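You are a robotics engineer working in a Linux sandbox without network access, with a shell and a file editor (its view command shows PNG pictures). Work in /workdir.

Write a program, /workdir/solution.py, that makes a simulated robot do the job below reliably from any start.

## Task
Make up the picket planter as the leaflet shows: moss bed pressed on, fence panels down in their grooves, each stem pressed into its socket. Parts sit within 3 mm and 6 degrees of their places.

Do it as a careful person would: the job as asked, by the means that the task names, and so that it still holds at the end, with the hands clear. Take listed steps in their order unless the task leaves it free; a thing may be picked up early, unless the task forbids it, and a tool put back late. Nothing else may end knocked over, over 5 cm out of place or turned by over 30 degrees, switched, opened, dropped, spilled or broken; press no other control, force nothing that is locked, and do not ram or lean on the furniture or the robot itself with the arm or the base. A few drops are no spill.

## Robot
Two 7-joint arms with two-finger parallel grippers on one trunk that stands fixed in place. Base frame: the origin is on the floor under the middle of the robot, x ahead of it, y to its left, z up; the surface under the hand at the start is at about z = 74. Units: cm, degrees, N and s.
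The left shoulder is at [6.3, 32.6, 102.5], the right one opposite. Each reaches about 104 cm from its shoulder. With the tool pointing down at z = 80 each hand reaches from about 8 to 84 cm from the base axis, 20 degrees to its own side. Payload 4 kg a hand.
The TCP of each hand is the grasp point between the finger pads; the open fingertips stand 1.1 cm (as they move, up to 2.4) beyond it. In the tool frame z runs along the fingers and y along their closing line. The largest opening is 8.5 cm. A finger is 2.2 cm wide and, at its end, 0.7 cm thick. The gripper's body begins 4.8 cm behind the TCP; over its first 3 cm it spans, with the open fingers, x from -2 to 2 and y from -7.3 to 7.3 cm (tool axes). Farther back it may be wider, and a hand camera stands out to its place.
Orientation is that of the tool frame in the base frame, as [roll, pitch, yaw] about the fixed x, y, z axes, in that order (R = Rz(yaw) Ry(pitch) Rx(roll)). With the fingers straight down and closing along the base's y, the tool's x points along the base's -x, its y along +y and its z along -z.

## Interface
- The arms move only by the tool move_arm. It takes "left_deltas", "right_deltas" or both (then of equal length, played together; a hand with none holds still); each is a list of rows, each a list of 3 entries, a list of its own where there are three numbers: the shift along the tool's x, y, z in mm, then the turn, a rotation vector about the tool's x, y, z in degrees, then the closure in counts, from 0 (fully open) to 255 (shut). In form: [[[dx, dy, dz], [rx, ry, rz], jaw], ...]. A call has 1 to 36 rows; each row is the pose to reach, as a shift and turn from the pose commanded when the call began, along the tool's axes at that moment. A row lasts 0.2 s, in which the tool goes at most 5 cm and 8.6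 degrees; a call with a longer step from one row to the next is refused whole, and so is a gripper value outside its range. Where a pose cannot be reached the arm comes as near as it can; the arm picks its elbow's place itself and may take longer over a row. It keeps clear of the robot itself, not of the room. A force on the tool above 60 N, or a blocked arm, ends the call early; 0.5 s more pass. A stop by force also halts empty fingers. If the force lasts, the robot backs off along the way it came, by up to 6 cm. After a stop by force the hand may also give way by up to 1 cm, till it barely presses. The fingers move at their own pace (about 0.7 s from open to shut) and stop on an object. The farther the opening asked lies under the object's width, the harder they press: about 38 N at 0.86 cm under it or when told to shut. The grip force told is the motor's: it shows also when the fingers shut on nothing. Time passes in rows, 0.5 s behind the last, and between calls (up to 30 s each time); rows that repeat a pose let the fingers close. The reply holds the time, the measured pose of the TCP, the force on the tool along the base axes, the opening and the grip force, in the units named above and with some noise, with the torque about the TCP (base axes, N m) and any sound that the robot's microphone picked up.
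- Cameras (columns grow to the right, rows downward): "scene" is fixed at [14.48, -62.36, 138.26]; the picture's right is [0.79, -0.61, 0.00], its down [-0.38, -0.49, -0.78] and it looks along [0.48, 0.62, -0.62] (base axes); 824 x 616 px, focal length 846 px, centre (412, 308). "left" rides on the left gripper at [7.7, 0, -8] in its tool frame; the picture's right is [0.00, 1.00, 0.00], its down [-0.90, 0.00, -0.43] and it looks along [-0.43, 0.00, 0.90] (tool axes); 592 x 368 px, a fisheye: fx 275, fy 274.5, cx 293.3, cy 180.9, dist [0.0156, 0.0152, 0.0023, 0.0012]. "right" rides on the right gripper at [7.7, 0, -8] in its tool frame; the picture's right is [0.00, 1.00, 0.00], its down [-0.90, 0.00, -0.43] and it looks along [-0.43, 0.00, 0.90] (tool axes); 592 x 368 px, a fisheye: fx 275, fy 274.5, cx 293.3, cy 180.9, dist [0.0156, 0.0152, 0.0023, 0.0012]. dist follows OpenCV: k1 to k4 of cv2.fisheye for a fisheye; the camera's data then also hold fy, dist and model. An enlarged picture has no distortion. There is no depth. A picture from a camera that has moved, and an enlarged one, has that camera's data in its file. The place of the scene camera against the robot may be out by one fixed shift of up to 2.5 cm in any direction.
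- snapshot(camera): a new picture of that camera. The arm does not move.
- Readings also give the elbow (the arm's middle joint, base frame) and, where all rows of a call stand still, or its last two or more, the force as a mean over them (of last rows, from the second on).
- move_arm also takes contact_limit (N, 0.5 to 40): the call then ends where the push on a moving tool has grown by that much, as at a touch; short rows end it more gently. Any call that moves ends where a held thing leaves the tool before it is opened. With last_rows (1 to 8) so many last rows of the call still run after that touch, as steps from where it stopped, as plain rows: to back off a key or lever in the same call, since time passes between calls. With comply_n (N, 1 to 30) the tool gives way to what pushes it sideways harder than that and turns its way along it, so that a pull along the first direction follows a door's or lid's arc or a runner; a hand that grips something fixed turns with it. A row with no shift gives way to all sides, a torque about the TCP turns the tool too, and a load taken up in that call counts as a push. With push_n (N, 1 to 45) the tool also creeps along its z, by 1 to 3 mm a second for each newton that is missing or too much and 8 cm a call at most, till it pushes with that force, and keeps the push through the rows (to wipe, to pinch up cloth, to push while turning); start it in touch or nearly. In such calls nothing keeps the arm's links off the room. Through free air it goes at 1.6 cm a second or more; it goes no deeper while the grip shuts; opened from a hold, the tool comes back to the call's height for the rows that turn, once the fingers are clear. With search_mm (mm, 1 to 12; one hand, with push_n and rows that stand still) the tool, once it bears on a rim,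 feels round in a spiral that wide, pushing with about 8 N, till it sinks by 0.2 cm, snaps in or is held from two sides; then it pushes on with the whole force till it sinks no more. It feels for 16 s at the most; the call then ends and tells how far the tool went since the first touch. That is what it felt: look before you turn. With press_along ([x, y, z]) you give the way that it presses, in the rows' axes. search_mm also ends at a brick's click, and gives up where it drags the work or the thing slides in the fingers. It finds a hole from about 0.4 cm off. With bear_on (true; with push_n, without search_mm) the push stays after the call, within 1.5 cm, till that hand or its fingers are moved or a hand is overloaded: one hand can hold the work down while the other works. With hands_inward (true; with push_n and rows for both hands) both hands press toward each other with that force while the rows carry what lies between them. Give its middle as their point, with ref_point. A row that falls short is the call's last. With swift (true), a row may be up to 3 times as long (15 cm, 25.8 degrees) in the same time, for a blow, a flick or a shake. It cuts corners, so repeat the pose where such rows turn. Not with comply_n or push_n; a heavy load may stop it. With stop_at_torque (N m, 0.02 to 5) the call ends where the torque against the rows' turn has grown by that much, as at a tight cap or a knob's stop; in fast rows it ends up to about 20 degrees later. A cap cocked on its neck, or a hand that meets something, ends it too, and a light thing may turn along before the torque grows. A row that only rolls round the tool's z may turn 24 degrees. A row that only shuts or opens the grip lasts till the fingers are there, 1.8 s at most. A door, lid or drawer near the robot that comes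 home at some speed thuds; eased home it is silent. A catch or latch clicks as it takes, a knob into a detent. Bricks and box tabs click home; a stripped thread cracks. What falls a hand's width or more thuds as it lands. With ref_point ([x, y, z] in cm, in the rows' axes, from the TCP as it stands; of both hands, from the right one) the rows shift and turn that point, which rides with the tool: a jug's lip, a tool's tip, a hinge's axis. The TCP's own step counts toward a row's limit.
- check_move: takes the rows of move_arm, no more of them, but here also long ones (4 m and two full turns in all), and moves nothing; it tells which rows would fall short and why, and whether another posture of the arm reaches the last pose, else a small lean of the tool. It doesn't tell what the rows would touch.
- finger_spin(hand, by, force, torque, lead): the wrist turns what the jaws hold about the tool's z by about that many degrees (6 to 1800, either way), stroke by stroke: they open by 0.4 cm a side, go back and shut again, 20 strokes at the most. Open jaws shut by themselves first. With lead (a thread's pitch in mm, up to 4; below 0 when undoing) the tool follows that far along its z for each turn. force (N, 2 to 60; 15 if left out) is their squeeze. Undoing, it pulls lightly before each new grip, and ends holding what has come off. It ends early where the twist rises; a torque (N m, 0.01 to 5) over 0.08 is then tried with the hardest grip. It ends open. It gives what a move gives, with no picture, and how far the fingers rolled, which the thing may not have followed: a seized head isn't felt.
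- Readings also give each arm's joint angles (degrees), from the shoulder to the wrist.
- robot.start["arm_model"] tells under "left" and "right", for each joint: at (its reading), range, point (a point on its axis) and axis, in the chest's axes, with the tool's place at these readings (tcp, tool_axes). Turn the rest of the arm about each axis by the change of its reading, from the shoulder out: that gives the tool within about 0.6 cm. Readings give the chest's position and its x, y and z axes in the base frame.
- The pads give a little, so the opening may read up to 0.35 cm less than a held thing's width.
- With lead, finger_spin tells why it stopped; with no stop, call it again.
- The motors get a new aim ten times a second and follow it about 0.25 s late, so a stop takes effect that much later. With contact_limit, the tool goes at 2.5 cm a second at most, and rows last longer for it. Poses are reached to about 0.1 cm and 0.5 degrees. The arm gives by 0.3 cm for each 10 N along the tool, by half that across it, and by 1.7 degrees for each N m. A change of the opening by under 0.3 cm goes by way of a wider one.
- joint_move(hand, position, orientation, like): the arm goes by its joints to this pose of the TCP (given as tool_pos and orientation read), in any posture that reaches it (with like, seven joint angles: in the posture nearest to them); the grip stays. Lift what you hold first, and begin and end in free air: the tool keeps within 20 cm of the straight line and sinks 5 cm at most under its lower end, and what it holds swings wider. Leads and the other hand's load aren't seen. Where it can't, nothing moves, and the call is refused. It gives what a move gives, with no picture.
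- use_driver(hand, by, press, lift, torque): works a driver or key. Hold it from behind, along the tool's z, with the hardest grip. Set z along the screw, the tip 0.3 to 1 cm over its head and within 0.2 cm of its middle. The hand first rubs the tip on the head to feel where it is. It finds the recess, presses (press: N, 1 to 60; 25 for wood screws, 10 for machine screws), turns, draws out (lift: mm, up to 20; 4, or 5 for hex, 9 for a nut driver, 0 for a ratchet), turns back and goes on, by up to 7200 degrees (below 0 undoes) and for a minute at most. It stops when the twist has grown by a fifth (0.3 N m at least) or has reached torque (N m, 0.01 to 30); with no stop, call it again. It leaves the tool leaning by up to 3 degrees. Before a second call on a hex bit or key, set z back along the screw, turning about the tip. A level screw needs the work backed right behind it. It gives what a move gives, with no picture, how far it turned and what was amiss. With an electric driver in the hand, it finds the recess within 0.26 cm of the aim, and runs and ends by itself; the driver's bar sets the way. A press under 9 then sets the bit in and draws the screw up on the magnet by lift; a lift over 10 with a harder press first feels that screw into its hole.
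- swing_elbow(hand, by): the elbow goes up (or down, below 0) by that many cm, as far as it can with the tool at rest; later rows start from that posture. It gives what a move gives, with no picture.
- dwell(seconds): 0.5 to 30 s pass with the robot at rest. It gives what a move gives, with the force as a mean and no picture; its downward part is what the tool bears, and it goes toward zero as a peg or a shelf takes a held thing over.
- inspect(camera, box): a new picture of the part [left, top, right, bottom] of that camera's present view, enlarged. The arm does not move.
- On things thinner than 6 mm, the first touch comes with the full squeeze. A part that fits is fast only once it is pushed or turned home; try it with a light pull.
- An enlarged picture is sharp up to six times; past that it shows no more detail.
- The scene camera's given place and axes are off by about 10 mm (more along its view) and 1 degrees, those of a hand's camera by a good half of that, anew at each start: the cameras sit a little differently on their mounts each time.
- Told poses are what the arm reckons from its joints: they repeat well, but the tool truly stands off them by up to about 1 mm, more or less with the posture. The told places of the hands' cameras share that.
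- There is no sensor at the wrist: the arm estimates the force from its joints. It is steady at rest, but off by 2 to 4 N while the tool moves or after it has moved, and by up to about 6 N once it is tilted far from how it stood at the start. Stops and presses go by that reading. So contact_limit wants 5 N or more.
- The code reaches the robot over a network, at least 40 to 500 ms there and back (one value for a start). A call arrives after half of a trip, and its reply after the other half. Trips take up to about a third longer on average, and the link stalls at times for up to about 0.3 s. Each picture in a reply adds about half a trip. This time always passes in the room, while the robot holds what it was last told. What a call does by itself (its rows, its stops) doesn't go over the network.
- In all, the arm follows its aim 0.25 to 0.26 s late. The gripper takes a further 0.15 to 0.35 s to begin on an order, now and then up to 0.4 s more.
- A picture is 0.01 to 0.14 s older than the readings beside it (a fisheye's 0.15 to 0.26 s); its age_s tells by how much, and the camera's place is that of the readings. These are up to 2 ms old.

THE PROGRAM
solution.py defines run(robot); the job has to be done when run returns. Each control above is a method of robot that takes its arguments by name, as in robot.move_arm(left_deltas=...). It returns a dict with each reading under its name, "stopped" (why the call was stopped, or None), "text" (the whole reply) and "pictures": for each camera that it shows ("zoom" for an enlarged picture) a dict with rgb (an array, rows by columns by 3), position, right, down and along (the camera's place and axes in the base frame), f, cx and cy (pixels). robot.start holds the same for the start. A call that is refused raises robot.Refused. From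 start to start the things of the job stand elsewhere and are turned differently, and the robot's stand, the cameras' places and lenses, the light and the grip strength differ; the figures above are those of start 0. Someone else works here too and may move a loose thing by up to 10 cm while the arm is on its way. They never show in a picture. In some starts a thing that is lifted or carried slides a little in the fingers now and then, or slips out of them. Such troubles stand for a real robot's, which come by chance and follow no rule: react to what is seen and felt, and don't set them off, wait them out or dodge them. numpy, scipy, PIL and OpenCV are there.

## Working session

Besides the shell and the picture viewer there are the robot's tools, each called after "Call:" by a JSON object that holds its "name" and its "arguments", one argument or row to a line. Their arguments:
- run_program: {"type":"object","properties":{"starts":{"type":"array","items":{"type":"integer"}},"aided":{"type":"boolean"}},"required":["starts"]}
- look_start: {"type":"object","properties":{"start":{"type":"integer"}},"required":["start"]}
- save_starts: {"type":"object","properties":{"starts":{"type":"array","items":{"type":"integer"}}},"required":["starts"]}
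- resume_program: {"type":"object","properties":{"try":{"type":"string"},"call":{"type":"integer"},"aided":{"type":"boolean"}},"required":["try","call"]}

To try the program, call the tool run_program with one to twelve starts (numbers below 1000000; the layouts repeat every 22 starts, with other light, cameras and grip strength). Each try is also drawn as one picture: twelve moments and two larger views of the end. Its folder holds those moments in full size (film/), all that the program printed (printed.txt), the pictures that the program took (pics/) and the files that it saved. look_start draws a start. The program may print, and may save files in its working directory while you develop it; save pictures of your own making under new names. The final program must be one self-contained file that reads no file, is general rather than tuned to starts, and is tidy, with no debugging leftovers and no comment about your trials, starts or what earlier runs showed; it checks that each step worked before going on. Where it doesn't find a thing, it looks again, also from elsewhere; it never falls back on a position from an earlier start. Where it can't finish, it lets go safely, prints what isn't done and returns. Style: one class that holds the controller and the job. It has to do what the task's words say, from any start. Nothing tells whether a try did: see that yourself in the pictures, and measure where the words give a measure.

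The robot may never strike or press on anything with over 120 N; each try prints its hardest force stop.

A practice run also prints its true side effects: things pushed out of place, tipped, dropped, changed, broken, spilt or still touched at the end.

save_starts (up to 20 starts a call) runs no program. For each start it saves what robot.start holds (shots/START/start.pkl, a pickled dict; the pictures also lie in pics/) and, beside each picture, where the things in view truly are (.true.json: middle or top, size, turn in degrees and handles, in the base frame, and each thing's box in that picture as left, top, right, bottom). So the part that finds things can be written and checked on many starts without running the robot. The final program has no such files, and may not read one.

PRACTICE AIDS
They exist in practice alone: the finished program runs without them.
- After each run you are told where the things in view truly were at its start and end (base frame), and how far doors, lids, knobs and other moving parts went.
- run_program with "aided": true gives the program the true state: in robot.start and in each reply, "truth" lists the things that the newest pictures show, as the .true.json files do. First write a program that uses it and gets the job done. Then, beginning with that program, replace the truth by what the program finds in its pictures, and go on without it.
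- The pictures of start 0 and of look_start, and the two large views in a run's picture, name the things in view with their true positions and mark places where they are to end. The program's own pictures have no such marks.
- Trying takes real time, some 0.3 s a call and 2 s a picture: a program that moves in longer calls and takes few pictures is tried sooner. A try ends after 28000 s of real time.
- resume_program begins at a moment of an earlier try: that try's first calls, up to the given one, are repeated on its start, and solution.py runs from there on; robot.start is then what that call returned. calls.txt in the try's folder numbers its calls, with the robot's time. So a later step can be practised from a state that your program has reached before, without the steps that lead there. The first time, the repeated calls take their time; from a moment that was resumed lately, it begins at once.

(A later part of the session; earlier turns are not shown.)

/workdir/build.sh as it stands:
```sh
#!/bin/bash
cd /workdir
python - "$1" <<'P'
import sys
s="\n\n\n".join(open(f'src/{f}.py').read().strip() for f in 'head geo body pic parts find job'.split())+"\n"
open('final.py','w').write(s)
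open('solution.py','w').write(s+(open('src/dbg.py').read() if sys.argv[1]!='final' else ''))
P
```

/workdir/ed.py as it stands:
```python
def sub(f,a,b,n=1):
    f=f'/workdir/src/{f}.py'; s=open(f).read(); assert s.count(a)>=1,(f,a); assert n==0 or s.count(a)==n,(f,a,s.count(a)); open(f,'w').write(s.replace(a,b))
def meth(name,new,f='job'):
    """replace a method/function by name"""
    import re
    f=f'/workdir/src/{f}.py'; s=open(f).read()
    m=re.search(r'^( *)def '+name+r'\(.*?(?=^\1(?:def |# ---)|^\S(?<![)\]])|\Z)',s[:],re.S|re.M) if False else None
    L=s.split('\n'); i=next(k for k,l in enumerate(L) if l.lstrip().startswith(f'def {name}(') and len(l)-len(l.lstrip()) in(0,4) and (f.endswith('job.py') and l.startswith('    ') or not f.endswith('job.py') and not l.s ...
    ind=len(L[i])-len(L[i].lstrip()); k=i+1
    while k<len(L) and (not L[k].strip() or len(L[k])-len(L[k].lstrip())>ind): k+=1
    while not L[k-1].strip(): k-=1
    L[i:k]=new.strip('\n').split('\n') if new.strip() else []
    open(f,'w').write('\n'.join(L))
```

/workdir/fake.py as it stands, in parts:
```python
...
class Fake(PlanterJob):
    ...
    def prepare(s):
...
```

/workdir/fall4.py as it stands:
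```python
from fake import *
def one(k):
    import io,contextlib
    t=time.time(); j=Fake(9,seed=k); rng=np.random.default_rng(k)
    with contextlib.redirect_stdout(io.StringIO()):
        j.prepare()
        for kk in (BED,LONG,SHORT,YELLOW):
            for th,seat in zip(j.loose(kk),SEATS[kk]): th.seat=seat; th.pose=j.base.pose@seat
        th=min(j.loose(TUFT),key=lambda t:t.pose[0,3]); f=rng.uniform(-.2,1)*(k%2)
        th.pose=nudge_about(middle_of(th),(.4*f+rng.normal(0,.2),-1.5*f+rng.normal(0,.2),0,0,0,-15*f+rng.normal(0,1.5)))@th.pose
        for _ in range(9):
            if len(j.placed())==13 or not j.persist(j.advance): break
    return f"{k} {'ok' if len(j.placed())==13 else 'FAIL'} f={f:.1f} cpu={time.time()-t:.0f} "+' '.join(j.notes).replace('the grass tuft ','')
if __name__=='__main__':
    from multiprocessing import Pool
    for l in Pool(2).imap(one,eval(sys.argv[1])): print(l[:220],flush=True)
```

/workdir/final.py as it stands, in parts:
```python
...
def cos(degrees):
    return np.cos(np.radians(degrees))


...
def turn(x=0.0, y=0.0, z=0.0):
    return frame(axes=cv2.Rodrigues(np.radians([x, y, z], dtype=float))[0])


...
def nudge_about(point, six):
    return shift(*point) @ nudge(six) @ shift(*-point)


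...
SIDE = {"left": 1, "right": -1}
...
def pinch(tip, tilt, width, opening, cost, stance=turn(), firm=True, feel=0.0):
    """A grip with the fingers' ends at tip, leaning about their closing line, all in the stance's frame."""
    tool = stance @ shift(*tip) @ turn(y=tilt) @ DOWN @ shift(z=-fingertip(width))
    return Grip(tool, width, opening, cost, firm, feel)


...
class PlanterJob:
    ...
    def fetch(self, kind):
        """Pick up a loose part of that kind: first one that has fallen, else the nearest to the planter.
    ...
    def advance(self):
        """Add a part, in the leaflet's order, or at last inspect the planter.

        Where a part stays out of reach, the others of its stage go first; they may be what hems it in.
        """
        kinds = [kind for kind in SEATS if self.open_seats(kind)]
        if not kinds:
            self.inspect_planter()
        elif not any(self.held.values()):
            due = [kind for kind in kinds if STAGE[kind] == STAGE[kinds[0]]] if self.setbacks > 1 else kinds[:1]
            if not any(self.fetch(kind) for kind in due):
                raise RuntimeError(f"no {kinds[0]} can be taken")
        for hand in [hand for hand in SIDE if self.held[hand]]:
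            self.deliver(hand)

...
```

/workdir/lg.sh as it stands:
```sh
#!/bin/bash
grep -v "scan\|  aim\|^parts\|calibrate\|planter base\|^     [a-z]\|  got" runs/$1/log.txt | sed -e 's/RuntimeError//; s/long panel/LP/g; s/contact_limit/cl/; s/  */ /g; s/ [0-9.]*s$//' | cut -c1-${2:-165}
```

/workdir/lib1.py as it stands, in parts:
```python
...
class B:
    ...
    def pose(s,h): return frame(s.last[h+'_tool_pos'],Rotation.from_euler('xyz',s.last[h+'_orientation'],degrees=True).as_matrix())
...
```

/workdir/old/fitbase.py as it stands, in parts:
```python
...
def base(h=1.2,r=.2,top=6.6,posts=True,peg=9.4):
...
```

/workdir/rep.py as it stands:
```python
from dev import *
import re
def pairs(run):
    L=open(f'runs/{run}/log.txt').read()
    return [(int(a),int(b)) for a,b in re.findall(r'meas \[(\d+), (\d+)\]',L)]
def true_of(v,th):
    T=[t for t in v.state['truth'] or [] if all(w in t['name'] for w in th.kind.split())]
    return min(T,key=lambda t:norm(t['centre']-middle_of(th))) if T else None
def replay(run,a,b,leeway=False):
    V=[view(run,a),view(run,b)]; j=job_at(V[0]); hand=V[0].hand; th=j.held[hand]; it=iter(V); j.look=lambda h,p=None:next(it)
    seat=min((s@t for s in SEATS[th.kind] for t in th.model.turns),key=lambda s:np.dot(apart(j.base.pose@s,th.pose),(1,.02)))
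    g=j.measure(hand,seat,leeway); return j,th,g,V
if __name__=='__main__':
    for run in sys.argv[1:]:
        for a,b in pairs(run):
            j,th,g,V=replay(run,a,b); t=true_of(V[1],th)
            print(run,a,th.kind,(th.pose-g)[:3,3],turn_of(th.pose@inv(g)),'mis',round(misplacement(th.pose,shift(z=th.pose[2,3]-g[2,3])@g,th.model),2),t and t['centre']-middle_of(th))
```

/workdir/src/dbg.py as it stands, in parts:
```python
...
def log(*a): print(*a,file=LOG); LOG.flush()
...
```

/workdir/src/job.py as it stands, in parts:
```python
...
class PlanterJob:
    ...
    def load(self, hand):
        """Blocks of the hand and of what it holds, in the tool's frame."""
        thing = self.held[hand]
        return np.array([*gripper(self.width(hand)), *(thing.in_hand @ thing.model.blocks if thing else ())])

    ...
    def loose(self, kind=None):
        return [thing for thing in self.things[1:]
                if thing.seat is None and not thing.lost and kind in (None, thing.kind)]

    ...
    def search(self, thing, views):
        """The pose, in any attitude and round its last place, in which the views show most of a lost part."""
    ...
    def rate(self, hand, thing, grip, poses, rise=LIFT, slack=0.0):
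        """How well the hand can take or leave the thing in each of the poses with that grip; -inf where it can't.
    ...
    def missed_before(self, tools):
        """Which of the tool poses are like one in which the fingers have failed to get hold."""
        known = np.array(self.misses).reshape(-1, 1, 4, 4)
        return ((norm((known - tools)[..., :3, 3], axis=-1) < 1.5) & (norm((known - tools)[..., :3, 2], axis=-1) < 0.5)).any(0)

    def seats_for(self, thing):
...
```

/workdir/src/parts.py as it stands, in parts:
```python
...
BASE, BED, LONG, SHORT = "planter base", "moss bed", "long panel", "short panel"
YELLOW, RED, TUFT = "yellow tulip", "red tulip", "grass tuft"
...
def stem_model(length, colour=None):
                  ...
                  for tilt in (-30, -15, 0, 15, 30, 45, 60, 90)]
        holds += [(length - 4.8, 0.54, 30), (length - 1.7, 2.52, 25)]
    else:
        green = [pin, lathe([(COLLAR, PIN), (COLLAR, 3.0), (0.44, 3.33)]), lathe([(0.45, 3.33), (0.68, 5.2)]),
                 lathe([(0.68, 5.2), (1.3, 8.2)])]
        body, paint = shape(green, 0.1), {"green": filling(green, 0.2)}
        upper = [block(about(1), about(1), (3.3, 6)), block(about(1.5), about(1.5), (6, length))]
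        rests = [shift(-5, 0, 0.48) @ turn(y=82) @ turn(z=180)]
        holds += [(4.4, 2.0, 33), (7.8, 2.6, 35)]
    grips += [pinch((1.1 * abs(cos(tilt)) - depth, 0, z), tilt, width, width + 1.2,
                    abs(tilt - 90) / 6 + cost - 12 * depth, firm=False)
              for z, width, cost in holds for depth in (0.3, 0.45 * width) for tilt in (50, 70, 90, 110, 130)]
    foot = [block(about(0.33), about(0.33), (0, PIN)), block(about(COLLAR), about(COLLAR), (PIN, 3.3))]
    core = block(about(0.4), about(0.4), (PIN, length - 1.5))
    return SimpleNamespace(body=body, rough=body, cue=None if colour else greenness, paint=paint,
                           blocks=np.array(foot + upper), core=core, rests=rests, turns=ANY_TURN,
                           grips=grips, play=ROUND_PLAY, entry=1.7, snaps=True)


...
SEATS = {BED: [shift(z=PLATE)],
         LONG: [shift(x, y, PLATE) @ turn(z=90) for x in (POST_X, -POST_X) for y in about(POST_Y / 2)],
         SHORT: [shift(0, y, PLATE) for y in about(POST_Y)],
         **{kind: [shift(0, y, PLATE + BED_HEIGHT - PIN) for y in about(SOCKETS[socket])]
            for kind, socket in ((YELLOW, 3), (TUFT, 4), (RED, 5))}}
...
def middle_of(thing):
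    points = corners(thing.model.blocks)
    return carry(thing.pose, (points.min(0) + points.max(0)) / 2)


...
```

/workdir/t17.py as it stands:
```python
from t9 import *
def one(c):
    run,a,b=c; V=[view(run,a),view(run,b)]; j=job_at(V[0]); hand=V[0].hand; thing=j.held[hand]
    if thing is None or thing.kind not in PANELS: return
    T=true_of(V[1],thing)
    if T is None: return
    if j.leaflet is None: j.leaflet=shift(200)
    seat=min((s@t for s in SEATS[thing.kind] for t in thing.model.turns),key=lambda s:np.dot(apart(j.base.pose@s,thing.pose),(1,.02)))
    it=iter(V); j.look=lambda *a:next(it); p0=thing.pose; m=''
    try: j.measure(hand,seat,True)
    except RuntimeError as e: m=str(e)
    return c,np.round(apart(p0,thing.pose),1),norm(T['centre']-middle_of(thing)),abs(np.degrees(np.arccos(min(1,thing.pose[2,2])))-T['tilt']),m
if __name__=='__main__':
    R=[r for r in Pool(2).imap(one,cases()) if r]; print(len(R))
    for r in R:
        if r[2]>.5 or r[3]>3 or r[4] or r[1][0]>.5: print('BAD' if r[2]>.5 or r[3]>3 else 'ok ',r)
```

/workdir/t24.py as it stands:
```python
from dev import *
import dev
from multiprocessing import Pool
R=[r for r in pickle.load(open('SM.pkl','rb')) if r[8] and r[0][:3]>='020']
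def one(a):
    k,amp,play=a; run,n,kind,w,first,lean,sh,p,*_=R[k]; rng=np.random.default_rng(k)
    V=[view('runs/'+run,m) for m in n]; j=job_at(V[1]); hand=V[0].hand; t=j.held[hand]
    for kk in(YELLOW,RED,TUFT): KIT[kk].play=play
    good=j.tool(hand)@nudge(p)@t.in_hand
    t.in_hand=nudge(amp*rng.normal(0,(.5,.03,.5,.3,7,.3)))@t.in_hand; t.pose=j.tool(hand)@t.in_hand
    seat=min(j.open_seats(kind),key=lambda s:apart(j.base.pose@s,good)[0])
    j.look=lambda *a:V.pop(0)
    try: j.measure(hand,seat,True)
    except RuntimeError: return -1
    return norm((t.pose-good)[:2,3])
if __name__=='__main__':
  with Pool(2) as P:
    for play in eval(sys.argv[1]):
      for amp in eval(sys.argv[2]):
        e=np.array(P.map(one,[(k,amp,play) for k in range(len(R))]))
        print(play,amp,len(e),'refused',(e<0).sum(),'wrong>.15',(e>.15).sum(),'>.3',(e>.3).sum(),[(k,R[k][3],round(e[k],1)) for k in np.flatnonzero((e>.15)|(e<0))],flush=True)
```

```bash
cd /workdir; cat > t27.py <<'E'
from fake import *
for fence in (1,0):
 for f in (0,.4,.8):
    j=Fake(9); j.prepare()
    for kk in (BED,LONG,SHORT,YELLOW)[:4 if fence else 1]:
        for th,seat in zip(j.loose(kk),SEATS[kk]): th.seat=seat; th.pose=j.base.pose@seat
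    th=min(j.loose(TUFT),key=lambda t:t.pose[0,3]); th.pose=nudge_about(middle_of(th),(.4*f,-1.5*f,0,0,0,-15*f))@th.pose
    takes=np.array([turn(z=a) for a in range(0,360,5)]); L=[]
    grips=[g for g in th.model.grips if not g.firm]
    grips+=[pinch((1.1*abs(cos(tilt))-depth,0,z),tilt,width,width+1.2,99+z,firm=False) for z,width in((6.1,2.4),(9.3,2.6),(-.6,.67)) for depth in(0,.3) for tilt in(50,70,90,110,130)]
    for slack in(0,.25):
        L=[]
        for hand,g in product(SIDE,grips):
            m=j.rate(hand,th,g,th.pose@takes,slack=slack)
            for k in np.flatnonzero(m>-np.inf): T=th.pose@takes[k]@g.tool; L.append((hand[0],g.width,round(g.cost),round(float(np.degrees(np.arcsin(abs(T[2,1]))))),5*int(k)%15==0))
        print('fence',fence,'f',f,'slack',slack,len(L),'old set',sum(l[4] and l[2]<90 for l in L),sorted(set(l[1:4] for l in L))[:14])
E
OMP_NUM_THREADS=1 python t27.py
```

```text
fence 1 f 0 slack 0 10 old set 0 [(0.67, 98, 5), (2.4, 105, 0), (2.4, 105, 5), (2.4, 105, 10), (2.4, 105, 15), (2.4, 105, 20)]
fence 1 f 0 slack 0.25 33 old set 3 [(0.67, 98, 0), (0.67, 98, 5), (0.67, 98, 10), (0.67, 98, 15), (2.0, 29, 5), (2.0, 33, 10), (2.0, 33, 15), (2.0, 36, 10), (2.0, 36, 15), (2.4, 105, 0), (2.4, 105, 5), (2.4, 105, 10), (2.4, 105, 15), (2.4, 105, 20)]
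fence 1 f 0.4 slack 0 11 old set 0 [(0.67, 98, 0), (0.67, 98, 5), (0.67, 98, 10), (0.67, 98, 15), (2.4, 105, 5), (2.4, 105, 10)]
fence 1 f 0.4 slack 0.25 25 old set 0 [(0.67, 98, 0), (0.67, 98, 5), (0.67, 98, 10), (0.67, 98, 15), (2.4, 105, 0), (2.4, 105, 5), (2.4, 105, 10), (2.4, 105, 15), (2.6, 31, 5)]
fence 1 f 0.8 slack 0 13 old set 0 [(0.67, 98, 0), (0.67, 98, 5), (2.4, 105, 0), (2.4, 105, 5), (2.4, 105, 10), (2.4, 105, 15)]
fence 1 f 0.8 slack 0.25 27 old set 0 [(0.67, 45, 5), (0.67, 98, 0), (0.67, 98, 5), (0.67, 98, 10), (0.67, 98, 15), (2.4, 105, 0), (2.4, 105, 5), (2.4, 105, 10), (2.4, 105, 15), (2.4, 105, 20)]
fence 0 f 0 slack 0 10 old set 0 [(0.67, 98, 5), (2.4, 105, 0), (2.4, 105, 5), (2.4, 105, 10), (2.4, 105, 15), (2.4, 105, 20)]
fence 0 f 0 slack 0.25 36 old set 3 [(0.67, 98, 0), (0.67, 98, 5), (0.67, 98, 10), (0.67, 98, 15), (2.0, 29, 5), (2.0, 33, 5), (2.0, 33, 10), (2.0, 33, 15), (2.0, 36, 10), (2.0, 36, 15), (2.4, 105, 0), (2.4, 105, 5), (2.4, 105, 10), (2.4, 105, 15)]
fence 0 f 0.4 slack 0 16 old set 0 [(0.67, 98, 0), (0.67, 98, 5), (0.67, 98, 10), (0.67, 98, 15), (2.4, 105, 5), (2.4, 105, 10), (2.4, 105, 15), (2.6, 108, 10), (2.6, 108, 15)]
fence 0 f 0.4 slack 0.25 38 old set 0 [(0.67, 98, 0), (0.67, 98, 5), (0.67, 98, 10), (0.67, 98, 15), (2.4, 105, 0), (2.4, 105, 5), (2.4, 105, 10), (2.4, 105, 15), (2.6, 31, 5), (2.6, 108, 5), (2.6, 108, 10), (2.6, 108, 15), (2.6, 108, 20)]
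fence 0 f 0.8 slack 0 21 old set 3 [(0.67, 98, 0), (0.67, 98, 5), (2.4, 105, 0), (2.4, 105, 5), (2.4, 105, 10), (2.4, 105, 15), (2.6, 21, 0), (2.6, 31, 0), (2.6, 31, 5), (2.6, 31, 10), (2.6, 31, 15)]
fence 0 f 0.8 slack 0.25 43 old set 3 [(0.67, 45, 5), (0.67, 98, 0), (0.67, 98, 5), (0.67, 98, 10), (0.67, 98, 15), (2.4, 105, 0), (2.4, 105, 5), (2.4, 105, 10), (2.4, 105, 15), (2.4, 105, 20), (2.6, 21, 0), (2.6, 31, 0), (2.6, 31, 5), (2.6, 31, 10)]
```

```bash
cd /workdir; python - <<'E'
import glob,re
for f in sorted(glob.glob('runs/0*/log.txt')):
    L=open(f).read().split('\n'); kind=''
    for i,l in enumerate(L):
        if l.startswith('=='): kind=l[3:].split(' call')[0]
        m=re.search(r'at \[(.*?)\] w (\S+) cost (\S+)',l)
        if l.startswith('  pick') and m and ('tuft' in kind or 'tulip' in kind) and m[2] not in('1.27','2.52'):
            nxt=L[i+1:i+9]; sh=[x.split()[1] for x in nxt if 'shut' in x][:1]; e=[x for x in nxt if x.startswith('!!') or 'laid' in x][:1]
            print(f[5:-8],kind,m[1],m[2],m[3],sh,(e[0][e[0].find('true'):][:48] if e and 'laid' in e[0] else e and e[0][:70]))
E
```

```text
020_start75 grass tuft 2.27 0.   2.84 2.0 36.1 ['0.88'] !!  RuntimeError('the grass tuft slipped out of the fingers') call 607
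020_start75 grass tuft 2.27 0.   2.84 2.0 36.1 ['1.28'] true d=[-0.25 -0.15 -0.15] yaw 153.0 tilt 83 cal
022_start83 grass tuft 2.33 0.   6.98 2.6 34.7 ['1.89'] !!  RuntimeError('the grass tuft slipped out of the fingers') call 281
022_start83 grass tuft 2.09 0.   7.8  2.6 31.4 ['3.01'] true d=[-0.16 -0.07 -0.28] yaw 4.0 tilt 83 call 
022_start83 grass tuft 1.46 0.   8.62 2.6 24.3 ['3.04'] true d=[ 0.16 -0.14 -0.14] yaw 171.0 tilt 83 cal
022_start85 grass tuft 1.46 0.   6.98 2.6 24.3 ['3.07'] true d=[ 0.   -0.08 -0.12] yaw -180.0 tilt 83 ca
022_start89 grass tuft 1.22 0.   7.8  2.6 21.0 ['3.08'] true d=[-0.08 -0.37 -0.12] yaw 20.0 tilt 83 call
022_start90 grass tuft 1.46 0.   8.62 2.6 24.3 ['2.96'] true d=[ 0.46 -0.16 -0.36] yaw 2.0 tilt 83 call 
022_start91 grass tuft 1.22 0.   7.8  2.6 21.0 ['3.09'] true d=[ 0.07 -0.03 -0.14] yaw 179.0 tilt 83 cal
022_start91 grass tuft 2.37 0.   0.54 0.67 44.7 ['0.61'] true d=[-0.07 -0.05 -0.2 ] yaw -171.0 tilt 83 ca
024_start102 grass tuft 1.37 0.   9.34 2.6 27.6 ['3.08'] true d=[-0.14 -0.27 -0.21] yaw -1.0 tilt 83 call
024_start97 grass tuft 2.09 0.   7.8  2.6 31.4 ['2.95'] true d=[ 0.32  0.15 -0.13] yaw 178.0 tilt 83 cal
```

```bash
cd /workdir; python - <<'E'
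from ed import *
sub('parts',"holds += [(4.4, 2.0, 33), (7.8, 2.6, 35)]","holds += [(4.4, 1.8, 37), (6.1, 2.4, 35), (7.8, 2.6, 35)]")
sub('parts',"""              for z, width, cost in holds for depth in (0.3, 0.45 * width) for tilt in (50, 70, 90, 110, 130)]
""","""              for z, width, cost in holds for depth in (0.3, 0.7, 0.45 * width) if depth < 0.6 * width
              for tilt in (50, 70, 90, 110, 130)]
""")
sub('job',"""        return ((norm((known - tools)[..., :3, 3], axis=-1) < 1.5) & (norm((known - tools)[..., :3, 2], axis=-1) < 0.5)).any(0)
""","""        return (norm((known - tools)[..., :3, 2:], axis=-2) < (0.4, 1.2)).all(-1).any(0)
""")
sub('job',"""        \"\"\"Which of the tool poses are like one in which the fingers have failed to get hold.\"\"\"""","""        \"\"\"Which of the tool poses are, in direction and place, like one in which the fingers failed to get hold.\"\"\"""")
E
export OMP_NUM_THREADS=1; time timeout 570 python fall4.py 'range(20)' | sed 's/no grass tuft can be taken/none/g'; ./build.sh
```

```text
0 ok f=0.0 cpu=19 gL80* gR56(8,0) gR108* gL56(8,0) rR114(10,0) rR114(9,0)
1 ok f=0.4 cpu=21 gR108* gL56(8,0) gL73* gR56(8,0) rR114(10,0) rR114(9,0)
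2 ok f=0.0 cpu=21 gR108* gL56(8,0) gR82* gR56(8,0) rR114(10,0) rR114(9,0)
3 ok f=-0.1 cpu=20 gR89* gR56(8,0) gR108* gL56(8,0) rR114(10,0) rR114(9,0)
4 ok f=0.0 cpu=20 gR89* gR56(8,0) gR108* gL56(8,0) rR114(10,0) rR114(9,0)
5 ok f=0.8 cpu=20 gL83* gR56(8,0) gR108* gL56(8,0) rR114(10,0) rR114(9,0)
6 ok f=0.0 cpu=20 gL81* gR56(8,0) gR108* gL56(8,0) rR114(10,0) rR114(9,0)
7 ok f=0.6 cpu=21 gL81* gR56(8,0) gR108* gL56(8,0) rR114(10,0) rR114(9,0)
8 ok f=0.0 cpu=20 gL83* gR56(8,0) gR108* gL56(8,0) rR114(10,0) rR114(9,0)
9 ok f=0.8 cpu=20 gL83* gR56(8,0) gR108* gL56(8,0) rR114(10,0) rR114(9,0)
10 ok f=0.0 cpu=21 gL82* gR56(8,0) gR108* gL56(8,0) rR114(10,0) rR114(9,0)
11 ok f=-0.0 cpu=21 gR108* gL56(8,0) gR83* gR56(8,0) rR114(10,0) rR114(9,0)
12 ok f=0.0 cpu=23 gR108* gL56(8,0) gR83* gR56(8,0) rR114(10,0) rR114(9,0)
13 ok f=0.8 cpu=21 gL83* gR56(8,0) gR108* gL56(8,0) rR114(10,0) rR114(9,0)
14 ok f=0.0 cpu=22 gR108* gL56(8,0) gR82* gR56(8,0) rR114(10,0) rR114(9,0)
15 ok f=0.6 cpu=21 gL83* gR56(8,0) gR108* gL56(8,0) rR114(10,0) rR114(9,0)
16 ok f=0.0 cpu=20 gR108* gL56(8,0) gR84* gR56(8,0) rR114(10,0) rR114(9,0)
17 ok f=0.8 cpu=19 gL82* gL56(8,0) gR108* gR59(8,0) rR114(10,0) rR114(9,0)
18 ok f=0.0 cpu=19 gL81* gR56(8,0) gR108* gL56(8,0) rR114(10,0) rR114(9,0)
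19 ok f=0.3 cpu=21 gR108* gL56(8,0) gL73* gR56(8,0) rR114(10,0) rR114(9,0)
real	3m28.066s
user	6m42.165s
sys	0m4.627s
```

```bash
cd /workdir; export OMP_NUM_THREADS=1; (python t24.py '[(0.5,0.1,0.5,.6,6,.6)]' '[0,1]' > t24.out 2>&1; python t17.py > t17.out 2>&1; python fake.py > fake.out 2>&1) > /dev/null 2>&1 &
```

```text
(no output)
```

Call:
{"name": "run_program", "arguments": {
  "starts": [97,75,53,31],
  "aided": true
}}

```text
start 97: the program ran to its end; ended at 1060 s after 400 calls; force stops 0; side effects: none; picture: runs/025_start97/film.png
truly, at the start (base frame, cm): long fence panel middle [58.0, 30.5, 78.1], turned 0.0 degrees; long fence panel middle [58.0, 26.3, 78.1], turned 0.0 degrees; long fence panel middle [58.0, 22.1, 78.1], turned 0.0 degrees; long fence panel middle [58.0, 17.9, 78.1], turned 0.0 degrees; short fence panel middle [58.0, 13.7, 78.1], turned 0.0 degrees; short fence panel middle [58.0, 9.5, 78.1], turned 0.0 degrees; moss bed middle [73.2, -1.7, 76.9], turned -77.0 degrees; red tulip middle [63.0, -34.5, 81.7], turned -90.0 degrees; grass tuft middle [54.7, -30.3, 76.3], turned 109.0 degrees; yellow tulip middle [63.0, -41.0, 82.3], turned -90.0 degrees; yellow tulip middle [52.5, -47.5, 82.3], turned -90.0 degrees; grass tuft middle [71.2, -38.3, 76.3], turned -40.0 degrees; red tulip middle [52.5, -41.0, 81.7], turned -90.0 degrees; planter base middle [57.0, -10.0, 79.0], turned -90.0 degrees; planter kit board middle [61.0, -10.0, 75.4], turned -90.0 degrees
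truly, at the end (base frame, cm): long fence panel middle [53.4, -17.6, 79.7], turned -90.0 degrees; long fence panel middle [53.5, -2.4, 79.7], turned -90.0 degrees; long fence panel middle [60.6, -17.6, 79.7], turned -90.0 degrees; long fence panel middle [60.6, -2.4, 79.7], turned -90.0 degrees; short fence panel middle [57.1, -25.2, 79.7], turned 0.0 degrees; short fence panel middle [57.0, 5.2, 79.7], turned 0.0 degrees; moss bed middle [57.0, -10.0, 78.5], turned -90.0 degrees; red tulip middle [57.0, -21.7, 85.1], turned -90.0 degrees; grass tuft middle [57.0, -17.1, 83.8], turned -180.0 degrees; yellow tulip middle [57.0, -12.3, 85.7], turned -91.0 degrees; yellow tulip middle [57.0, -7.6, 85.7], turned -90.0 degrees; grass tuft middle [57.0, -2.9, 83.8], turned -1.0 degrees; red tulip middle [57.0, 1.8, 85.1], turned -90.0 degrees
The planter is made up.

start 75: the program ran to its end; ended at 1171 s after 477 calls; force stops 0; side effects: none; picture: runs/025_start75/film.png
truly, at the start (base frame, cm): long fence panel middle [58.0, 30.5, 78.1], turned 0.0 degrees; long fence panel middle [58.0, 26.3, 78.1], turned 0.0 degrees; long fence panel middle [58.0, 22.1, 78.1], turned 0.0 degrees; long fence panel middle [58.0, 17.9, 78.1], turned 0.0 degrees; short fence panel middle [58.0, 13.7, 78.1], turned 0.0 degrees; short fence panel middle [58.0, 9.5, 78.1], turned 0.0 degrees; moss bed middle [73.2, -1.7, 76.9], turned -77.0 degrees; red tulip middle [63.0, -34.5, 81.7], turned -90.0 degrees; grass tuft middle [54.7, -30.3, 76.3], turned 109.0 degrees; yellow tulip middle [63.0, -41.0, 82.3], turned -90.0 degrees; yellow tulip middle [52.5, -47.5, 82.3], turned -90.0 degrees; grass tuft middle [71.2, -38.3, 76.3], turned -40.0 degrees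; red tulip middle [52.5, -41.0, 81.7], turned -90.0 degrees; planter base middle [57.0, -10.0, 79.0], turned -90.0 degrees; planter kit board middle [61.0, -10.0, 75.4], turned -90.0 degrees
truly, at the end (base frame, cm): long fence panel middle [53.5, -17.6, 79.7], turned 90.0 degrees; long fence panel middle [53.4, -2.4, 79.7], turned 90.0 degrees; long fence panel middle [60.6, -17.6, 79.7], turned 90.0 degrees; long fence panel middle [60.7, -2.4, 79.7], turned 90.0 degrees; short fence panel middle [57.1, -25.2, 79.7], turned 0.0 degrees; short fence panel middle [57.0, 5.2, 79.7], turned 0.0 degrees; moss bed middle [57.0, -10.0, 78.5], turned -90.0 degrees; red tulip middle [57.0, -21.7, 85.1], turned -88.0 degrees; grass tuft middle [57.0, -17.1, 83.8], turned -174.0 degrees; yellow tulip middle [57.0, -12.3, 85.7], turned -90.0 degrees; yellow tulip middle [57.0, -7.6, 85.7], turned -91.0 degrees; grass tuft middle [57.0, -2.9, 83.8], turned 1.0 degrees; red tulip middle [57.0, 1.8, 85.1], turned -89.0 degrees
Setback: the long panel slipped out of the fingers.
The planter is made up.

start 53: the program ran to its end; ended at 1020 s after 407 calls; force stops 0; side effects: none; picture: runs/025_start53/film.png
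truly, at the start (base frame, cm): long fence panel middle [58.0, 30.5, 78.1], turned 0.0 degrees; long fence panel middle [58.0, 26.3, 78.1], turned 0.0 degrees; long fence panel middle [58.0, 22.1, 78.1], turned 0.0 degrees; long fence panel middle [58.0, 17.9, 78.1], turned 0.0 degrees; short fence panel middle [58.0, 13.7, 78.1], turned 0.0 degrees; short fence panel middle [58.0, 9.5, 78.1], turned 0.0 degrees; moss bed middle [73.2, -1.7, 76.9], turned -77.0 degrees; red tulip middle [63.0, -34.5, 81.7], turned -90.0 degrees; grass tuft middle [54.7, -30.3, 76.3], turned 109.0 degrees; yellow tulip middle [63.0, -41.0, 82.3], turned -90.0 degrees; yellow tulip middle [52.5, -47.5, 82.3], turned -90.0 degrees; grass tuft middle [71.2, -38.3, 76.3], turned -40.0 degrees; red tulip middle [52.5, -41.0, 81.7], turned -90.0 degrees; planter base middle [57.0, -10.0, 79.0], turned -90.0 degrees; planter kit board middle [61.0, -10.0, 75.4], turned -90.0 degrees
truly, at the end (base frame, cm): long fence panel middle [53.4, -17.6, 79.7], turned -90.0 degrees; long fence panel middle [53.5, -2.4, 79.7], turned -90.0 degrees; long fence panel middle [60.6, -17.5, 79.7], turned -90.0 degrees; long fence panel middle [60.7, -2.3, 79.7], turned -90.0 degrees; short fence panel middle [57.1, -25.2, 79.7], turned 0.0 degrees; short fence panel middle [57.0, 5.2, 79.7], turned 0.0 degrees; moss bed middle [57.0, -10.0, 78.5], turned -90.0 degrees; red tulip middle [57.0, -21.7, 85.1], turned -88.0 degrees; grass tuft middle [57.0, -17.0, 83.8], turned 180.0 degrees; yellow tulip middle [57.0, -12.3, 85.7], turned -90.0 degrees; yellow tulip middle [57.0, -7.6, 85.7], turned -89.0 degrees; grass tuft middle [57.0, -3.0, 83.8], turned 0.0 degrees; red tulip middle [57.0, 1.8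, 85.1], turned -91.0 degrees
The planter is made up.

start 31: the program ran to its end; ended at 1022 s after 409 calls; force stops 0; side effects: none; picture: runs/025_start31/film.png
truly, at the start (base frame, cm): long fence panel middle [58.0, 30.5, 78.1], turned 0.0 degrees; long fence panel middle [58.0, 26.3, 78.1], turned 0.0 degrees; long fence panel middle [58.0, 22.1, 78.1], turned 0.0 degrees; long fence panel middle [58.0, 17.9, 78.1], turned 0.0 degrees; short fence panel middle [58.0, 13.7, 78.1], turned 0.0 degrees; short fence panel middle [58.0, 9.5, 78.1], turned 0.0 degrees; moss bed middle [73.2, -1.7, 76.9], turned -77.0 degrees; red tulip middle [63.0, -34.5, 81.7], turned -90.0 degrees; grass tuft middle [54.7, -30.3, 76.3], turned 109.0 degrees; yellow tulip middle [63.0, -41.0, 82.3], turned -90.0 degrees; yellow tulip middle [52.5, -47.5, 82.3], turned -90.0 degrees; grass tuft middle [71.2, -38.3, 76.3], turned -40.0 degrees; red tulip middle [52.5, -41.0, 81.7], turned -90.0 degrees; planter base middle [57.0, -10.0, 79.0], turned -90.0 degrees; planter kit board middle [61.0, -10.0, 75.4], turned -90.0 degrees
truly, at the end (base frame, cm): long fence panel middle [53.4, -17.6, 79.7], turned 90.0 degrees; long fence panel middle [53.4, -2.4, 79.7], turned 90.0 degrees; long fence panel middle [60.7, -17.6, 79.7], turned -90.0 degrees; long fence panel middle [60.6, -2.4, 79.7], turned 90.0 degrees; short fence panel middle [57.0, -25.2, 79.7], turned 0.0 degrees; short fence panel middle [57.0, 5.2, 79.7], turned 1.0 degrees; moss bed middle [57.0, -10.0, 78.5], turned -90.0 degrees; red tulip middle [57.0, -21.7, 85.1], turned -88.0 degrees; grass tuft middle [57.0, -17.1, 83.9], turned -169.0 degrees; yellow tulip middle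 [57.0, -12.3, 85.7], turned -88.0 degrees; yellow tulip middle [57.0, -7.6, 85.7], turned -90.0 degrees; grass tuft middle [57.0, -2.9, 83.8], turned -2.0 degrees; red tulip middle [57.0, 1.8, 85.1], turned -88.0 degrees
The planter is made up.
```

```bash
cd /workdir; for s in 97 75 53 31; do ./lg.sh 025_start$s | sed -n '/grass tuft call/,/red tulip call/p' | grep "pick\|shut\|laid\|!!\|move" | grep -v "fit\|0.07\|snap" | cut -c1-130; echo; done; cat t24.out | sed 's/np.int64//g; s/np.float64//g'; cat t17.out | cut -c1-200; cut -c1-190 fake.out
```

```text
 pick left merit 80.8 at [2.25 0. 4.55] w 2.4 cost 38.1 z [ 0.75 0.04 -0.66] x [-0.6 -0.38 -0.71] call 269
 shut 2.0 [0.1, 3.6, -1.1]
 laid grass tuft [ 72.92 -14.14 76.5 ] yaw -89.8 tilt 82.0 true d=[ 0.08 -0.06 -0.2 ] yaw 2.0 tilt 83 call 280
 pick right merit 55.6 at [1.56 0. 4.16] w 1.27 cost 3.5 z [-0.02 0.74 -0.67] x [-0.02 0.67 0.74] call 287
 shut 1.27 [2.4, 0.0, -2.3]
 pick right merit 105.7 at [2. 0. 2.62] w 1.27 cost 22.2 z [-0.09 -0.08 -0.99] x [ 0.64 0.75 -0.12] call 312
 shut 1.27 [0.6, -0.3, -0.4]
 laid grass tuft [72.85 -6.32 76.39] yaw 90.1 tilt 82.0 true d=[ 0.05 0.02 -0.09] yaw -180.0 tilt 83 call 323
 pick left merit 51.0 at [1.56 0. 4.16] w 1.27 cost 3.5 z [-0.01 -0.74 -0.67] x [ 0.02 -0.67 0.74] call 330
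 shut 1.27 [-0.6, 1.3, -1.4]

 shut 1.92 [-2.4, -0.5, -0.6]
 pick right merit 54.5 at [1.56 0. 4.16] w 1.27 cost 3.5 z [-0.03 0.74 -0.67] x [0. 0.67 0.74] call 363
 shut 1.28 [1.3, -0.6, 1.0]
 pick right merit 108.5 at [2.15 0. 2.3 ] w 1.27 cost 21.4 z [-0.08 -0.09 -0.99] x [ 0.65 0.75 -0.12] call 389
 shut 1.28 [-0.3, -1.1, 0.2]
 laid grass tuft [ 69.32 -14.16 76.46] yaw 89.9 tilt 82.0 true d=[-0.02 0.06 -0.16] yaw -180.0 tilt 83 call 400
 pick left merit 52.0 at [1.56 0. 4.16] w 1.27 cost 3.5 z [ 0.02 -0.75 -0.66] x [-0.03 -0.66 0.75] call 407
 shut 1.32 [-0.9, -0.3, -1.7]

 shut 1.84 [-0.3, -1.3, -1.1]
 pick right merit 48.7 at [1.56 0. 4.16] w 1.27 cost 3.5 z [-0.02 0.75 -0.67] x [-0.03 0.67 0.75] call 288
 shut 1.28 [1.7, 1.1, -0.8]
 shut 1.28 [1.0, 0.3, 1.0]
 laid grass tuft [ 69.41 -14.28 76.47] yaw 90.2 tilt 81.9 true d=[-0.01 0.08 -0.17] yaw -180.0 tilt 83 call 327
 pick left merit 55.2 at [1.56 0. 4.16] w 1.27 cost 3.5 z [-0. -0.75 -0.67] x [ 0.01 -0.67 0.75] call 335
 shut 1.28 [-1.6, -2.8, -1.3]

 shut 2.08 [-0.6, 0.0, 1.1]
 laid grass tuft [ 69.22 -14.09 76.46] yaw -90.1 tilt 81.9 true d=[ 0.08 0.29 -0.16] yaw 1.0 tilt 83 call 283
 pick right merit 54.9 at [1.56 0. 4.16] w 1.27 cost 3.5 z [-0.02 0.74 -0.67] x [-0.01 0.67 0.74] call 290
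 shut 1.27 [0.6, 1.5, 2.8]
 #307 move_arm stopped in row 21 (right hand): the force on the tool changed by as much as was asked; the commanded pose now lies 
 shut 1.27 [-0.5, -0.4, 0.3]
 laid grass tuft [ 69.26 -14.28 76.49] yaw 89.6 tilt 81.8 true d=[-0.06 -0.02 -0.19] yaw 180.0 tilt 83 call 328
 pick left merit 46.5 at [1.86 0. 4.16] w 1.27 cost 12.5 z [-0.02 -0.75 -0.66] x [ 0.01 -0.66 0.75] call 336
 shut 1.27 [-1.3, -1.3, 1.9]

(0.5, 0.1, 0.5, 0.6, 6, 0.6) 0 120 refused 1 wrong>.15 1 >.3 0 [((29), '2.52', (-1.0)), ((117), '1.27', (0.2))]
(0.5, 0.1, 0.5, 0.6, 6, 0.6) 1 120 refused 0 wrong>.15 1 >.3 0 [((117), '1.27', (0.2))]
Traceback (most recent call last):
  File "/workdir/t17.py", line 14, in <module>
    R=[r for r in Pool(2).imap(one,cases()) if r]; print(len(R))
                                   ~~~~~^^
  File "/workdir/t9.py", line 6, in cases
    L=open(run+'/log.txt').read().split('\n'); first=True
      ~~~~^^^^^^^^^^^^^^^^
FileNotFoundError: [Errno 2] No such file or directory: 'runs/023_start100/log.txt'
0 13 t=871 cpu=50 mR73(10,0) lL71(10,0) lL71(10,0) lL71(9,0) lL71(9,0) sL67(10,2) sL74(10,2) yR114(9,0) yR114(9,0) gR111* gR56(8,0) gR109* gL56(8,0) rR114(10,0) rR114(9,0)
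1 13 t=775 cpu=36 mR73(10,0) lL71(10,0) lL71(10,0) lL71(9,0) lL71(9,0) sL67(10,2) sR68(10,2) yR114(9,0) yR114(9,0) gL57(8,0) gR39(8,0) rR114(10,0) rR114(9,0)
2 13 t=855 cpu=41 mR73(10,0) lL71(10,0) lL71(10,0) lL71(9,0) lL71(9,0) sL67(10,2) sL64(10,1) yR114(9,0) yR114(10,0) gR98* gR56(8,0) gR112* gL56(8,0) rR114(10,0) rR109(10,0)
3 13 t=860 cpu=42 mR71(10,0) lL71(10,0) lL61(9,1) lL71(9,1) lL66(9,2) sL67(10,2) sR68(10,2) yR114(9,0) yR114(10,0) gR108* gR56(8,0) gR105* gL56(8,0) rR114(10,0) rR114(9,0)
4 13 t=865 cpu=45 mR73(10,0) lL71(10,0) lL71(10,0) lL71(9,0) lL71(9,0) sL67(10,2) sR68(10,2) yR114(9,0) yR114(9,0) gR89* gR56(8,0) gR124* gL56(8,0) rR114(10,0) rR114(9,0)
5 13 t=871 cpu=48 mL72(10,0) lL71(10,0) lL61(10,1) lL71(9,0) lL71(9,0) sL67(10,2) sR74(10,2) yR114(9,0) yR114(9,0) gR115* gL56(8,0) gR126* gR59(8,0) rR114(10,0) rR114(9,0)
6 13 t=823 cpu=55 mL72(9,2) lL71(9,0) lL71(10,0) lL71(10,0) lL71(10,0) sL67(10,2) sL74(10,2) yR114(9,0) yR112(10,0) gR110* gR56(9,2) gR117* gL56(8,0) rR114(10,0) rR109(10,0)
7 13 t=834 cpu=55 mL72(9,1) lL71(10,0) lL71(10,0) lL71(10,0) lL71(10,0) sL67(10,2) sR74(10,2) yR114(9,0) yR114(10,0) gL98* gL56(8,0) gR117* gR58(9,2) rR114(9,0) rR111(10,0)
8 13 t=846 cpu=47 mL73(10,2) lL71(9,0) lL71(10,0) lL71(10,0) lL71(10,0) sL67(10,2) sL74(10,2) yR114(9,0) yR112(10,0) gR103* gR56(9,2) gL100* gL56(8,0) rR114(10,0) rR109(10,0)
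9 13 t=895 cpu=43 mL64(10,1) lL71(10,0) lL61(9,1) lL71(9,1) lL66(9,2) sL67(10,2) sR68(10,2) yR114(9,0) yR114(10,0) gL80* gR56(8,0) gR108* gL56(8,0) rR114(10,0) rR114(9,0)
10 13 t=880 cpu=47 mL73(10,0) lL71(10,0) lL71(9,0) lL71(10,0) lL71(9,0) sL67(10,2) sL74(10,2) yR114(9,0) yR114(9,0) gR109* gR56(9,2) gR125* gL56(8,0) rR114(10,0) rR114(9,0)
11 13 t=830 cpu=43 mL73(10,0) lL71(9,0) lL71(9,0) lL71(10,0) lL71(9,0) sL67(10,2) sL74(10,2) yR114(9,0) yR114(9,0) gR126* gR59(9,2) gR121* gL56(8,0) rR114(10,0) rR114(9,0)
12 13 t=863 cpu=44 mR73(10,0) lL71(10,0) lL61(9,1) lL71(9,1) lL66(9,2) sL67(10,2) sR68(10,2) yR114(9,0) yR114(10,0) gR100* gR108* gL56(8,0) gR56(8,0) rR114(10,0) rR114(9,0)
13 13 t=859 cpu=49 mL73(9,2) lL71(9,0) lL71(10,0) lL71(10,0) lL71(10,0) sL67(10,2) sL74(10,2) yR114(9,0) yR112(10,0) gR122* gL56(8,0) gL87* gR53(9,2) rR114(10,0) rR109(10,0)
14 13 t=864 cpu=45 mL65(10,1) lL71(10,0) lL50(10,0) lL71(10,0) lL65(10,0) sL67(10,2) sR58(10,1) yR114(9,0) yR114(10,0) gR100* gR56(8,0) gR99* gL55(8,0) rR114(10,0) rR109(10,0)
15 13 t=868 cpu=51 mL73(9,1) lL71(9,0) lL71(9,0) lL71(10,0) lL71(10,0) sL67(10,2) sR74(10,2) yR114(9,0) yR114(9,0) gR123* gR56(8,0) gL117* gL56(8,0) rR114(10,0) rR114(9,0)
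16 13 t=809 cpu=42 mL73(9,2) lL71(9,0) lL71(10,0) lL71(10,0) lL71(10,0) sL67(10,2) sR74(10,2) yR114(9,0) yR114(10,0) gR46(9,2) gR130* gL56(8,0) rR114(9,0) rR111(10,0)
17 13 t=832 cpu=36 mL57(10,0) lL71(10,1) lL61(10,0) lL71(10,0) lL71(10,0) sL67(10,2) sL64(10,1) yR114(10,0) yR108(10,0) gL54(8,0) gR103* gR56(8,0) rR114(10,0) rR109(10,0)
18 13 t=856 cpu=43 mR73(10,0) lL71(10,0) lL61(9,1) lL71(9,1) lL66(9,2) sL67(10,2) sR68(10,2) yR114(9,0) yR114(10,0) gR123* gR59(8,0) gR120* gL56(8,0) rR114(10,0) rR114(9,0)
19 13 t=829 cpu=45 mL73(10,0) lL71(10,0) lL71(10,0) lL71(9,0) lL71(9,0) sL67(10,2) sL74(10,2) yR114(9,0) yR114(9,0) gR31(8,0) gR130* gL56(8,0) rR114(10,0) rR114(9,0)
20 13 t=845 cpu=46 mR73(10,0) lL71(9,0) lL71(9,0) lL71(10,0) lL71(10,0) sL67(10,2) sR74(10,2) yR114(9,0) yR114(9,0) gR114* gR59(8,0) gR125* gL56(8,0) rR114(10,0) rR114(9,0)
21 13 t=827 cpu=40 mL73(10,0) lL71(10,0) lL71(10,0) lL71(9,0) lL71(9,0) sL67(10,2) sL74(10,2) yR114(9,0) yR114(9,0) gR111* gR56(8,0) gL43(9,0) rR114(10,0) rR114(9,0)
```

```bash
cd /workdir; ./lg.sh 025_start31 260 | sed -n '/grass tuft call/,/red tulip call/p' | sed -n '8,22p'; echo; python - <<'E'
import glob,re
import numpy as np, pickle
for f in sorted(glob.glob('runs/02[2-5]*/log.txt')):
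    L=open(f).read().split('\n'); run=f[:-8]
    V=sorted(glob.glob(run+'/views/*.pkl')); T=[]
    for v in V[-4:]:
        T+=[t for t in pickle.load(open(v,'rb'))['state']['truth'] or [] if 'tuft' in t['name']]
    z={(round(t['centre'][1]),t['centre'][2],t['tilt']) for t in T}
    if any(a[1]!=83.8 for a in z):
        print(run,z)
        for i,l in enumerate(L):
            if 'pressed' in l and '7.05' in l: print('    ',[re.sub(' +',' ',x)[-110:] for x in L[i-3:i+1] if 'stopped in' not in x and ('move ' in x or 'pressed' in x)])
E
```

```text
 fit [61, 62] r [0.75 0.79] moved [0.35 1.49] grass tuft [ 69.27 -13.76 76.32] yaw -88.9 tilt 82.9 true d=[ 0.03 -0.04 -0.02] yaw 1.0 tilt 83
 pick right merit 54.9 at [1.56 0. 4.16] w 1.27 cost 3.5 z [-0.02 0.74 -0.67] x [-0.01 0.67 0.74] call 290
 fit [63] r [0.68] moved [0.06 0.05] grass tuft [ 69.28 -13.7 76.32] yaw -89.0 tilt 82.9 true d=[ 0.02 -0.1 -0.02] yaw 1.0 tilt 83
 shut 1.27 [0.6, 1.5, 2.8]
 meas [64, 65] [0.79 0.75 0.53 0.95 0.93 0.9 ] grip [-0.35 0.02 -0.14 0.22 5.41 -0.2 ] base [-0.07 -0.12 -0.07] w [-0.12 -0.13 -0.02]
 off [ 0.04 -0.1 7.16] [-5.54 -0.2 -0.2 ] true d=[ 0.01 -0.12 0.06] yaw -170.0 tilt 4
 meas [66, 67] [0.76 0.67 0.49 0.96 0.93 0.91] grip [-0. 0.01 -0.01 -0.03 0.12 0.03] base [-0. -0. 0.02] w [-0.12 -0.13 -0.01]
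 off [-0.03 0.03 6.89] [-0.06 0.06 0.39] true d=[ 0.06 -0.08 -0.02] yaw -169.0 tilt 2
 #307 move_arm stopped in row 21 (right hand): the force on the tool changed by as much as was asked; the commanded pose now lies on the row's line, as far along as the tool got ['heard: snap', "stopped in row 21 (right hand): the force on the tool changed by 
 #307 move r False {'step': 0.07, 'cl': 13} left [-0.04 0.03 -0.72] 0.4 F [-0.4, 0.5, 1.1] w 1.27 
 pressed right [ 0. -7.05 3.6 ] z [-0. 0.65 -0.76] heard: snap
== grass tuft call 309 t=756.1 cpu 78
 fit [68, 69] r [0.7 0.79] moved [0.4 1.13] grass tuft [ 71.19 -38.16 76.21] yaw -130.4 tilt 82.9 true d=[ 0.01 -0.14 0.09] yaw -40.0 tilt 83
 pick right merit 109.1 at [2.15 0. 2.3 ] w 1.27 cost 21.4 z [-0.07 -0.1 -0.99] x [ 0.64 0.76 -0.12] call 317
 fit [70] r [0.88] moved [0.11 0.16] grass tuft [ 71.18 -38.26 76.21] yaw -130.5 tilt 82.9 true d=[ 0.02 -0.04 0.09] yaw -40.0 tilt 83

runs/022_start90 {(-7, 83.9, 0), (7, 83.8, 0)}
     [" #340 move r True {'step': 0.07, 'contact_limit': 13} left [-0.03 0.02 -0.71] 0.4 F [-1.1, -1.7, 14.3] w 1.29 ", ' pressed right [ 0. -7.05 3.6 ] z [-0.01 0.59 -0.8 ] heard: snap']
     [" #457 move l True {'step': 0.07, 'contact_limit': 13} left [-0.04 0.02 -0.6 ] 0.3 F [-1.4, 1.4, 13.9] w 1.29 ", ' pressed left [0. 7.05 3.6 ] z [ 0.01 -0.59 -0.8 ] heard: snap']
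runs/024_start102 {(2, 83.9, 0), (-12, 83.8, 1)}
     ["#304 move r True {'step': 0.07, 'contact_limit': 13} left [ 0.03 -0.01 -0.62] 0.3 F [-5.6, -3.9, 14.4] w 1.28 ", ' pressed right [ 0. -7.05 3.6 ] z [ 0. 0.55 -0.83] heard: snap']
     [" #348 move l True {'step': 0.07, 'contact_limit': 13} left [ 0. 0.04 -0.75] 0.5 F [-0.9, 0.4, 13.6] w 1.28 ", ' pressed left [-0. 7.05 3.6 ] z [ 0. -0.59 -0.81] heard: snap']
runs/025_start31 {(-17, 83.9, 1), (-3, 83.8, 0)}
     [" #307 move r False {'step': 0.07, 'contact_limit': 13} left [-0.04 0.03 -0.72] 0.4 F [-0.4, 0.5, 1.1] w 1.27 ", ' pressed right [ 0. -7.05 3.6 ] z [-0. 0.65 -0.76] heard: snap']
     [" #350 move l True {'step': 0.07, 'contact_limit': 13} left [-0.03 0. -0.61] 0.3 F [-3.2, 0.9, 15.1] w 1.27 ", ' pressed left [-0. 7.05 3.6 ] z [-0.01 -0.59 -0.8 ] heard: snap']
```

```bash
cd /workdir; python - <<'E'
from ed import *
sub('job',"""            if not any(self.fetch(kind) for kind in due):
""","""            if not any(self.fetch(kind) for kind in due):
                self.misses.clear()
""")
E
./build.sh final; diff old/final_v1.py final.py; sed -n 1,14p t9.py
```

```text
398c398
< FLAT_PLAY, ROUND_PLAY = (0.5, 0.05, 0.5, 0.1, 6, 0.5), (0.5, 0.1, 0.5, 2, 6, 2)
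---
> FLAT_PLAY, ROUND_PLAY = (0.5, 0.05, 0.5, 0.1, 6, 0.5), (0.5, 0.1, 0.5, 0.6, 6, 0.6)
502c502
<         holds += [(4.4, 2.0, 33), (7.8, 2.6, 35)]
---
>         holds += [(4.4, 1.8, 37), (6.1, 2.4, 35), (7.8, 2.6, 35)]
505c505,506
<               for z, width, cost in holds for depth in (0.3, 0.45 * width) for tilt in (50, 70, 90, 110, 130)]
---
>               for z, width, cost in holds for depth in (0.3, 0.7, 0.45 * width) if depth < 0.6 * width
>               for tilt in (50, 70, 90, 110, 130)]
728c729
< TRIES = 6
---
> TRIES = 9
754c755
<         self.things = []
---
>         self.things, self.misses = [], []
1200c1201,1204
<         able[able] = gaps(tools[able, None] @ np.array([*blocks[:4], *gripper(grip.width)[:2]]), obstacles, 0.1) > 0.03
---
>         fingers = np.array([*blocks[:4], *gripper(grip.width)[:2]])
>         graze = np.zeros(len(poses))
>         graze[able] = slack + 0.1 - gaps(tools[able, None] @ fingers, obstacles, slack + 0.1)
>         able &= graze < slack + 0.07
1204c1208,1213
<         return merit
---
>         return merit - 100 * graze
> 
>     def missed_before(self, tools):
>         """Which of the tool poses are, in direction and place, like one in which the fingers failed to get hold."""
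>         known = np.array(self.misses).reshape(-1, 1, 4, 4)
>         return (norm((known - tools)[..., :3, 2:], axis=-2) < (0.4, 1.2)).all(-1).any(0)
1250a1260
>             take[self.missed_before(thing.pose @ takes @ grip.tool)] -= np.inf if slack else 25
1288a1299
>             self.misses.append(tool)
1297a1309
>             self.misses.append(tool)
1435c1447
<             starts.append(six_of(slid))
---
>             starts += [six_of(slid), *self.chance.normal(0, (1.2, 0, 1.2, 0, 18, 0), (30, 6))]
1594a1607
>                 self.misses.clear()
1620c1633
<         self.clear_work(let_go=self.setbacks == TRIES // 2)
---
>         self.clear_work(let_go=self.setbacks % 3 == 0)
from rep import *
from multiprocessing import Pool
def cases():
    C=[]
    for run in sorted(glob.glob('runs/01[5689]*')+glob.glob('runs/02*')):
        L=open(run+'/log.txt').read().split('\n'); first=True
        for l in L:
            if l.startswith('==') or 'pressed' in l: first=True
            m=re.search(r'meas \[(\d+), (\d+)\]',l)
            if m:
                if first: C.append((run,int(m[1]),int(m[2])))
                first=False
    return C
def one(c):
```

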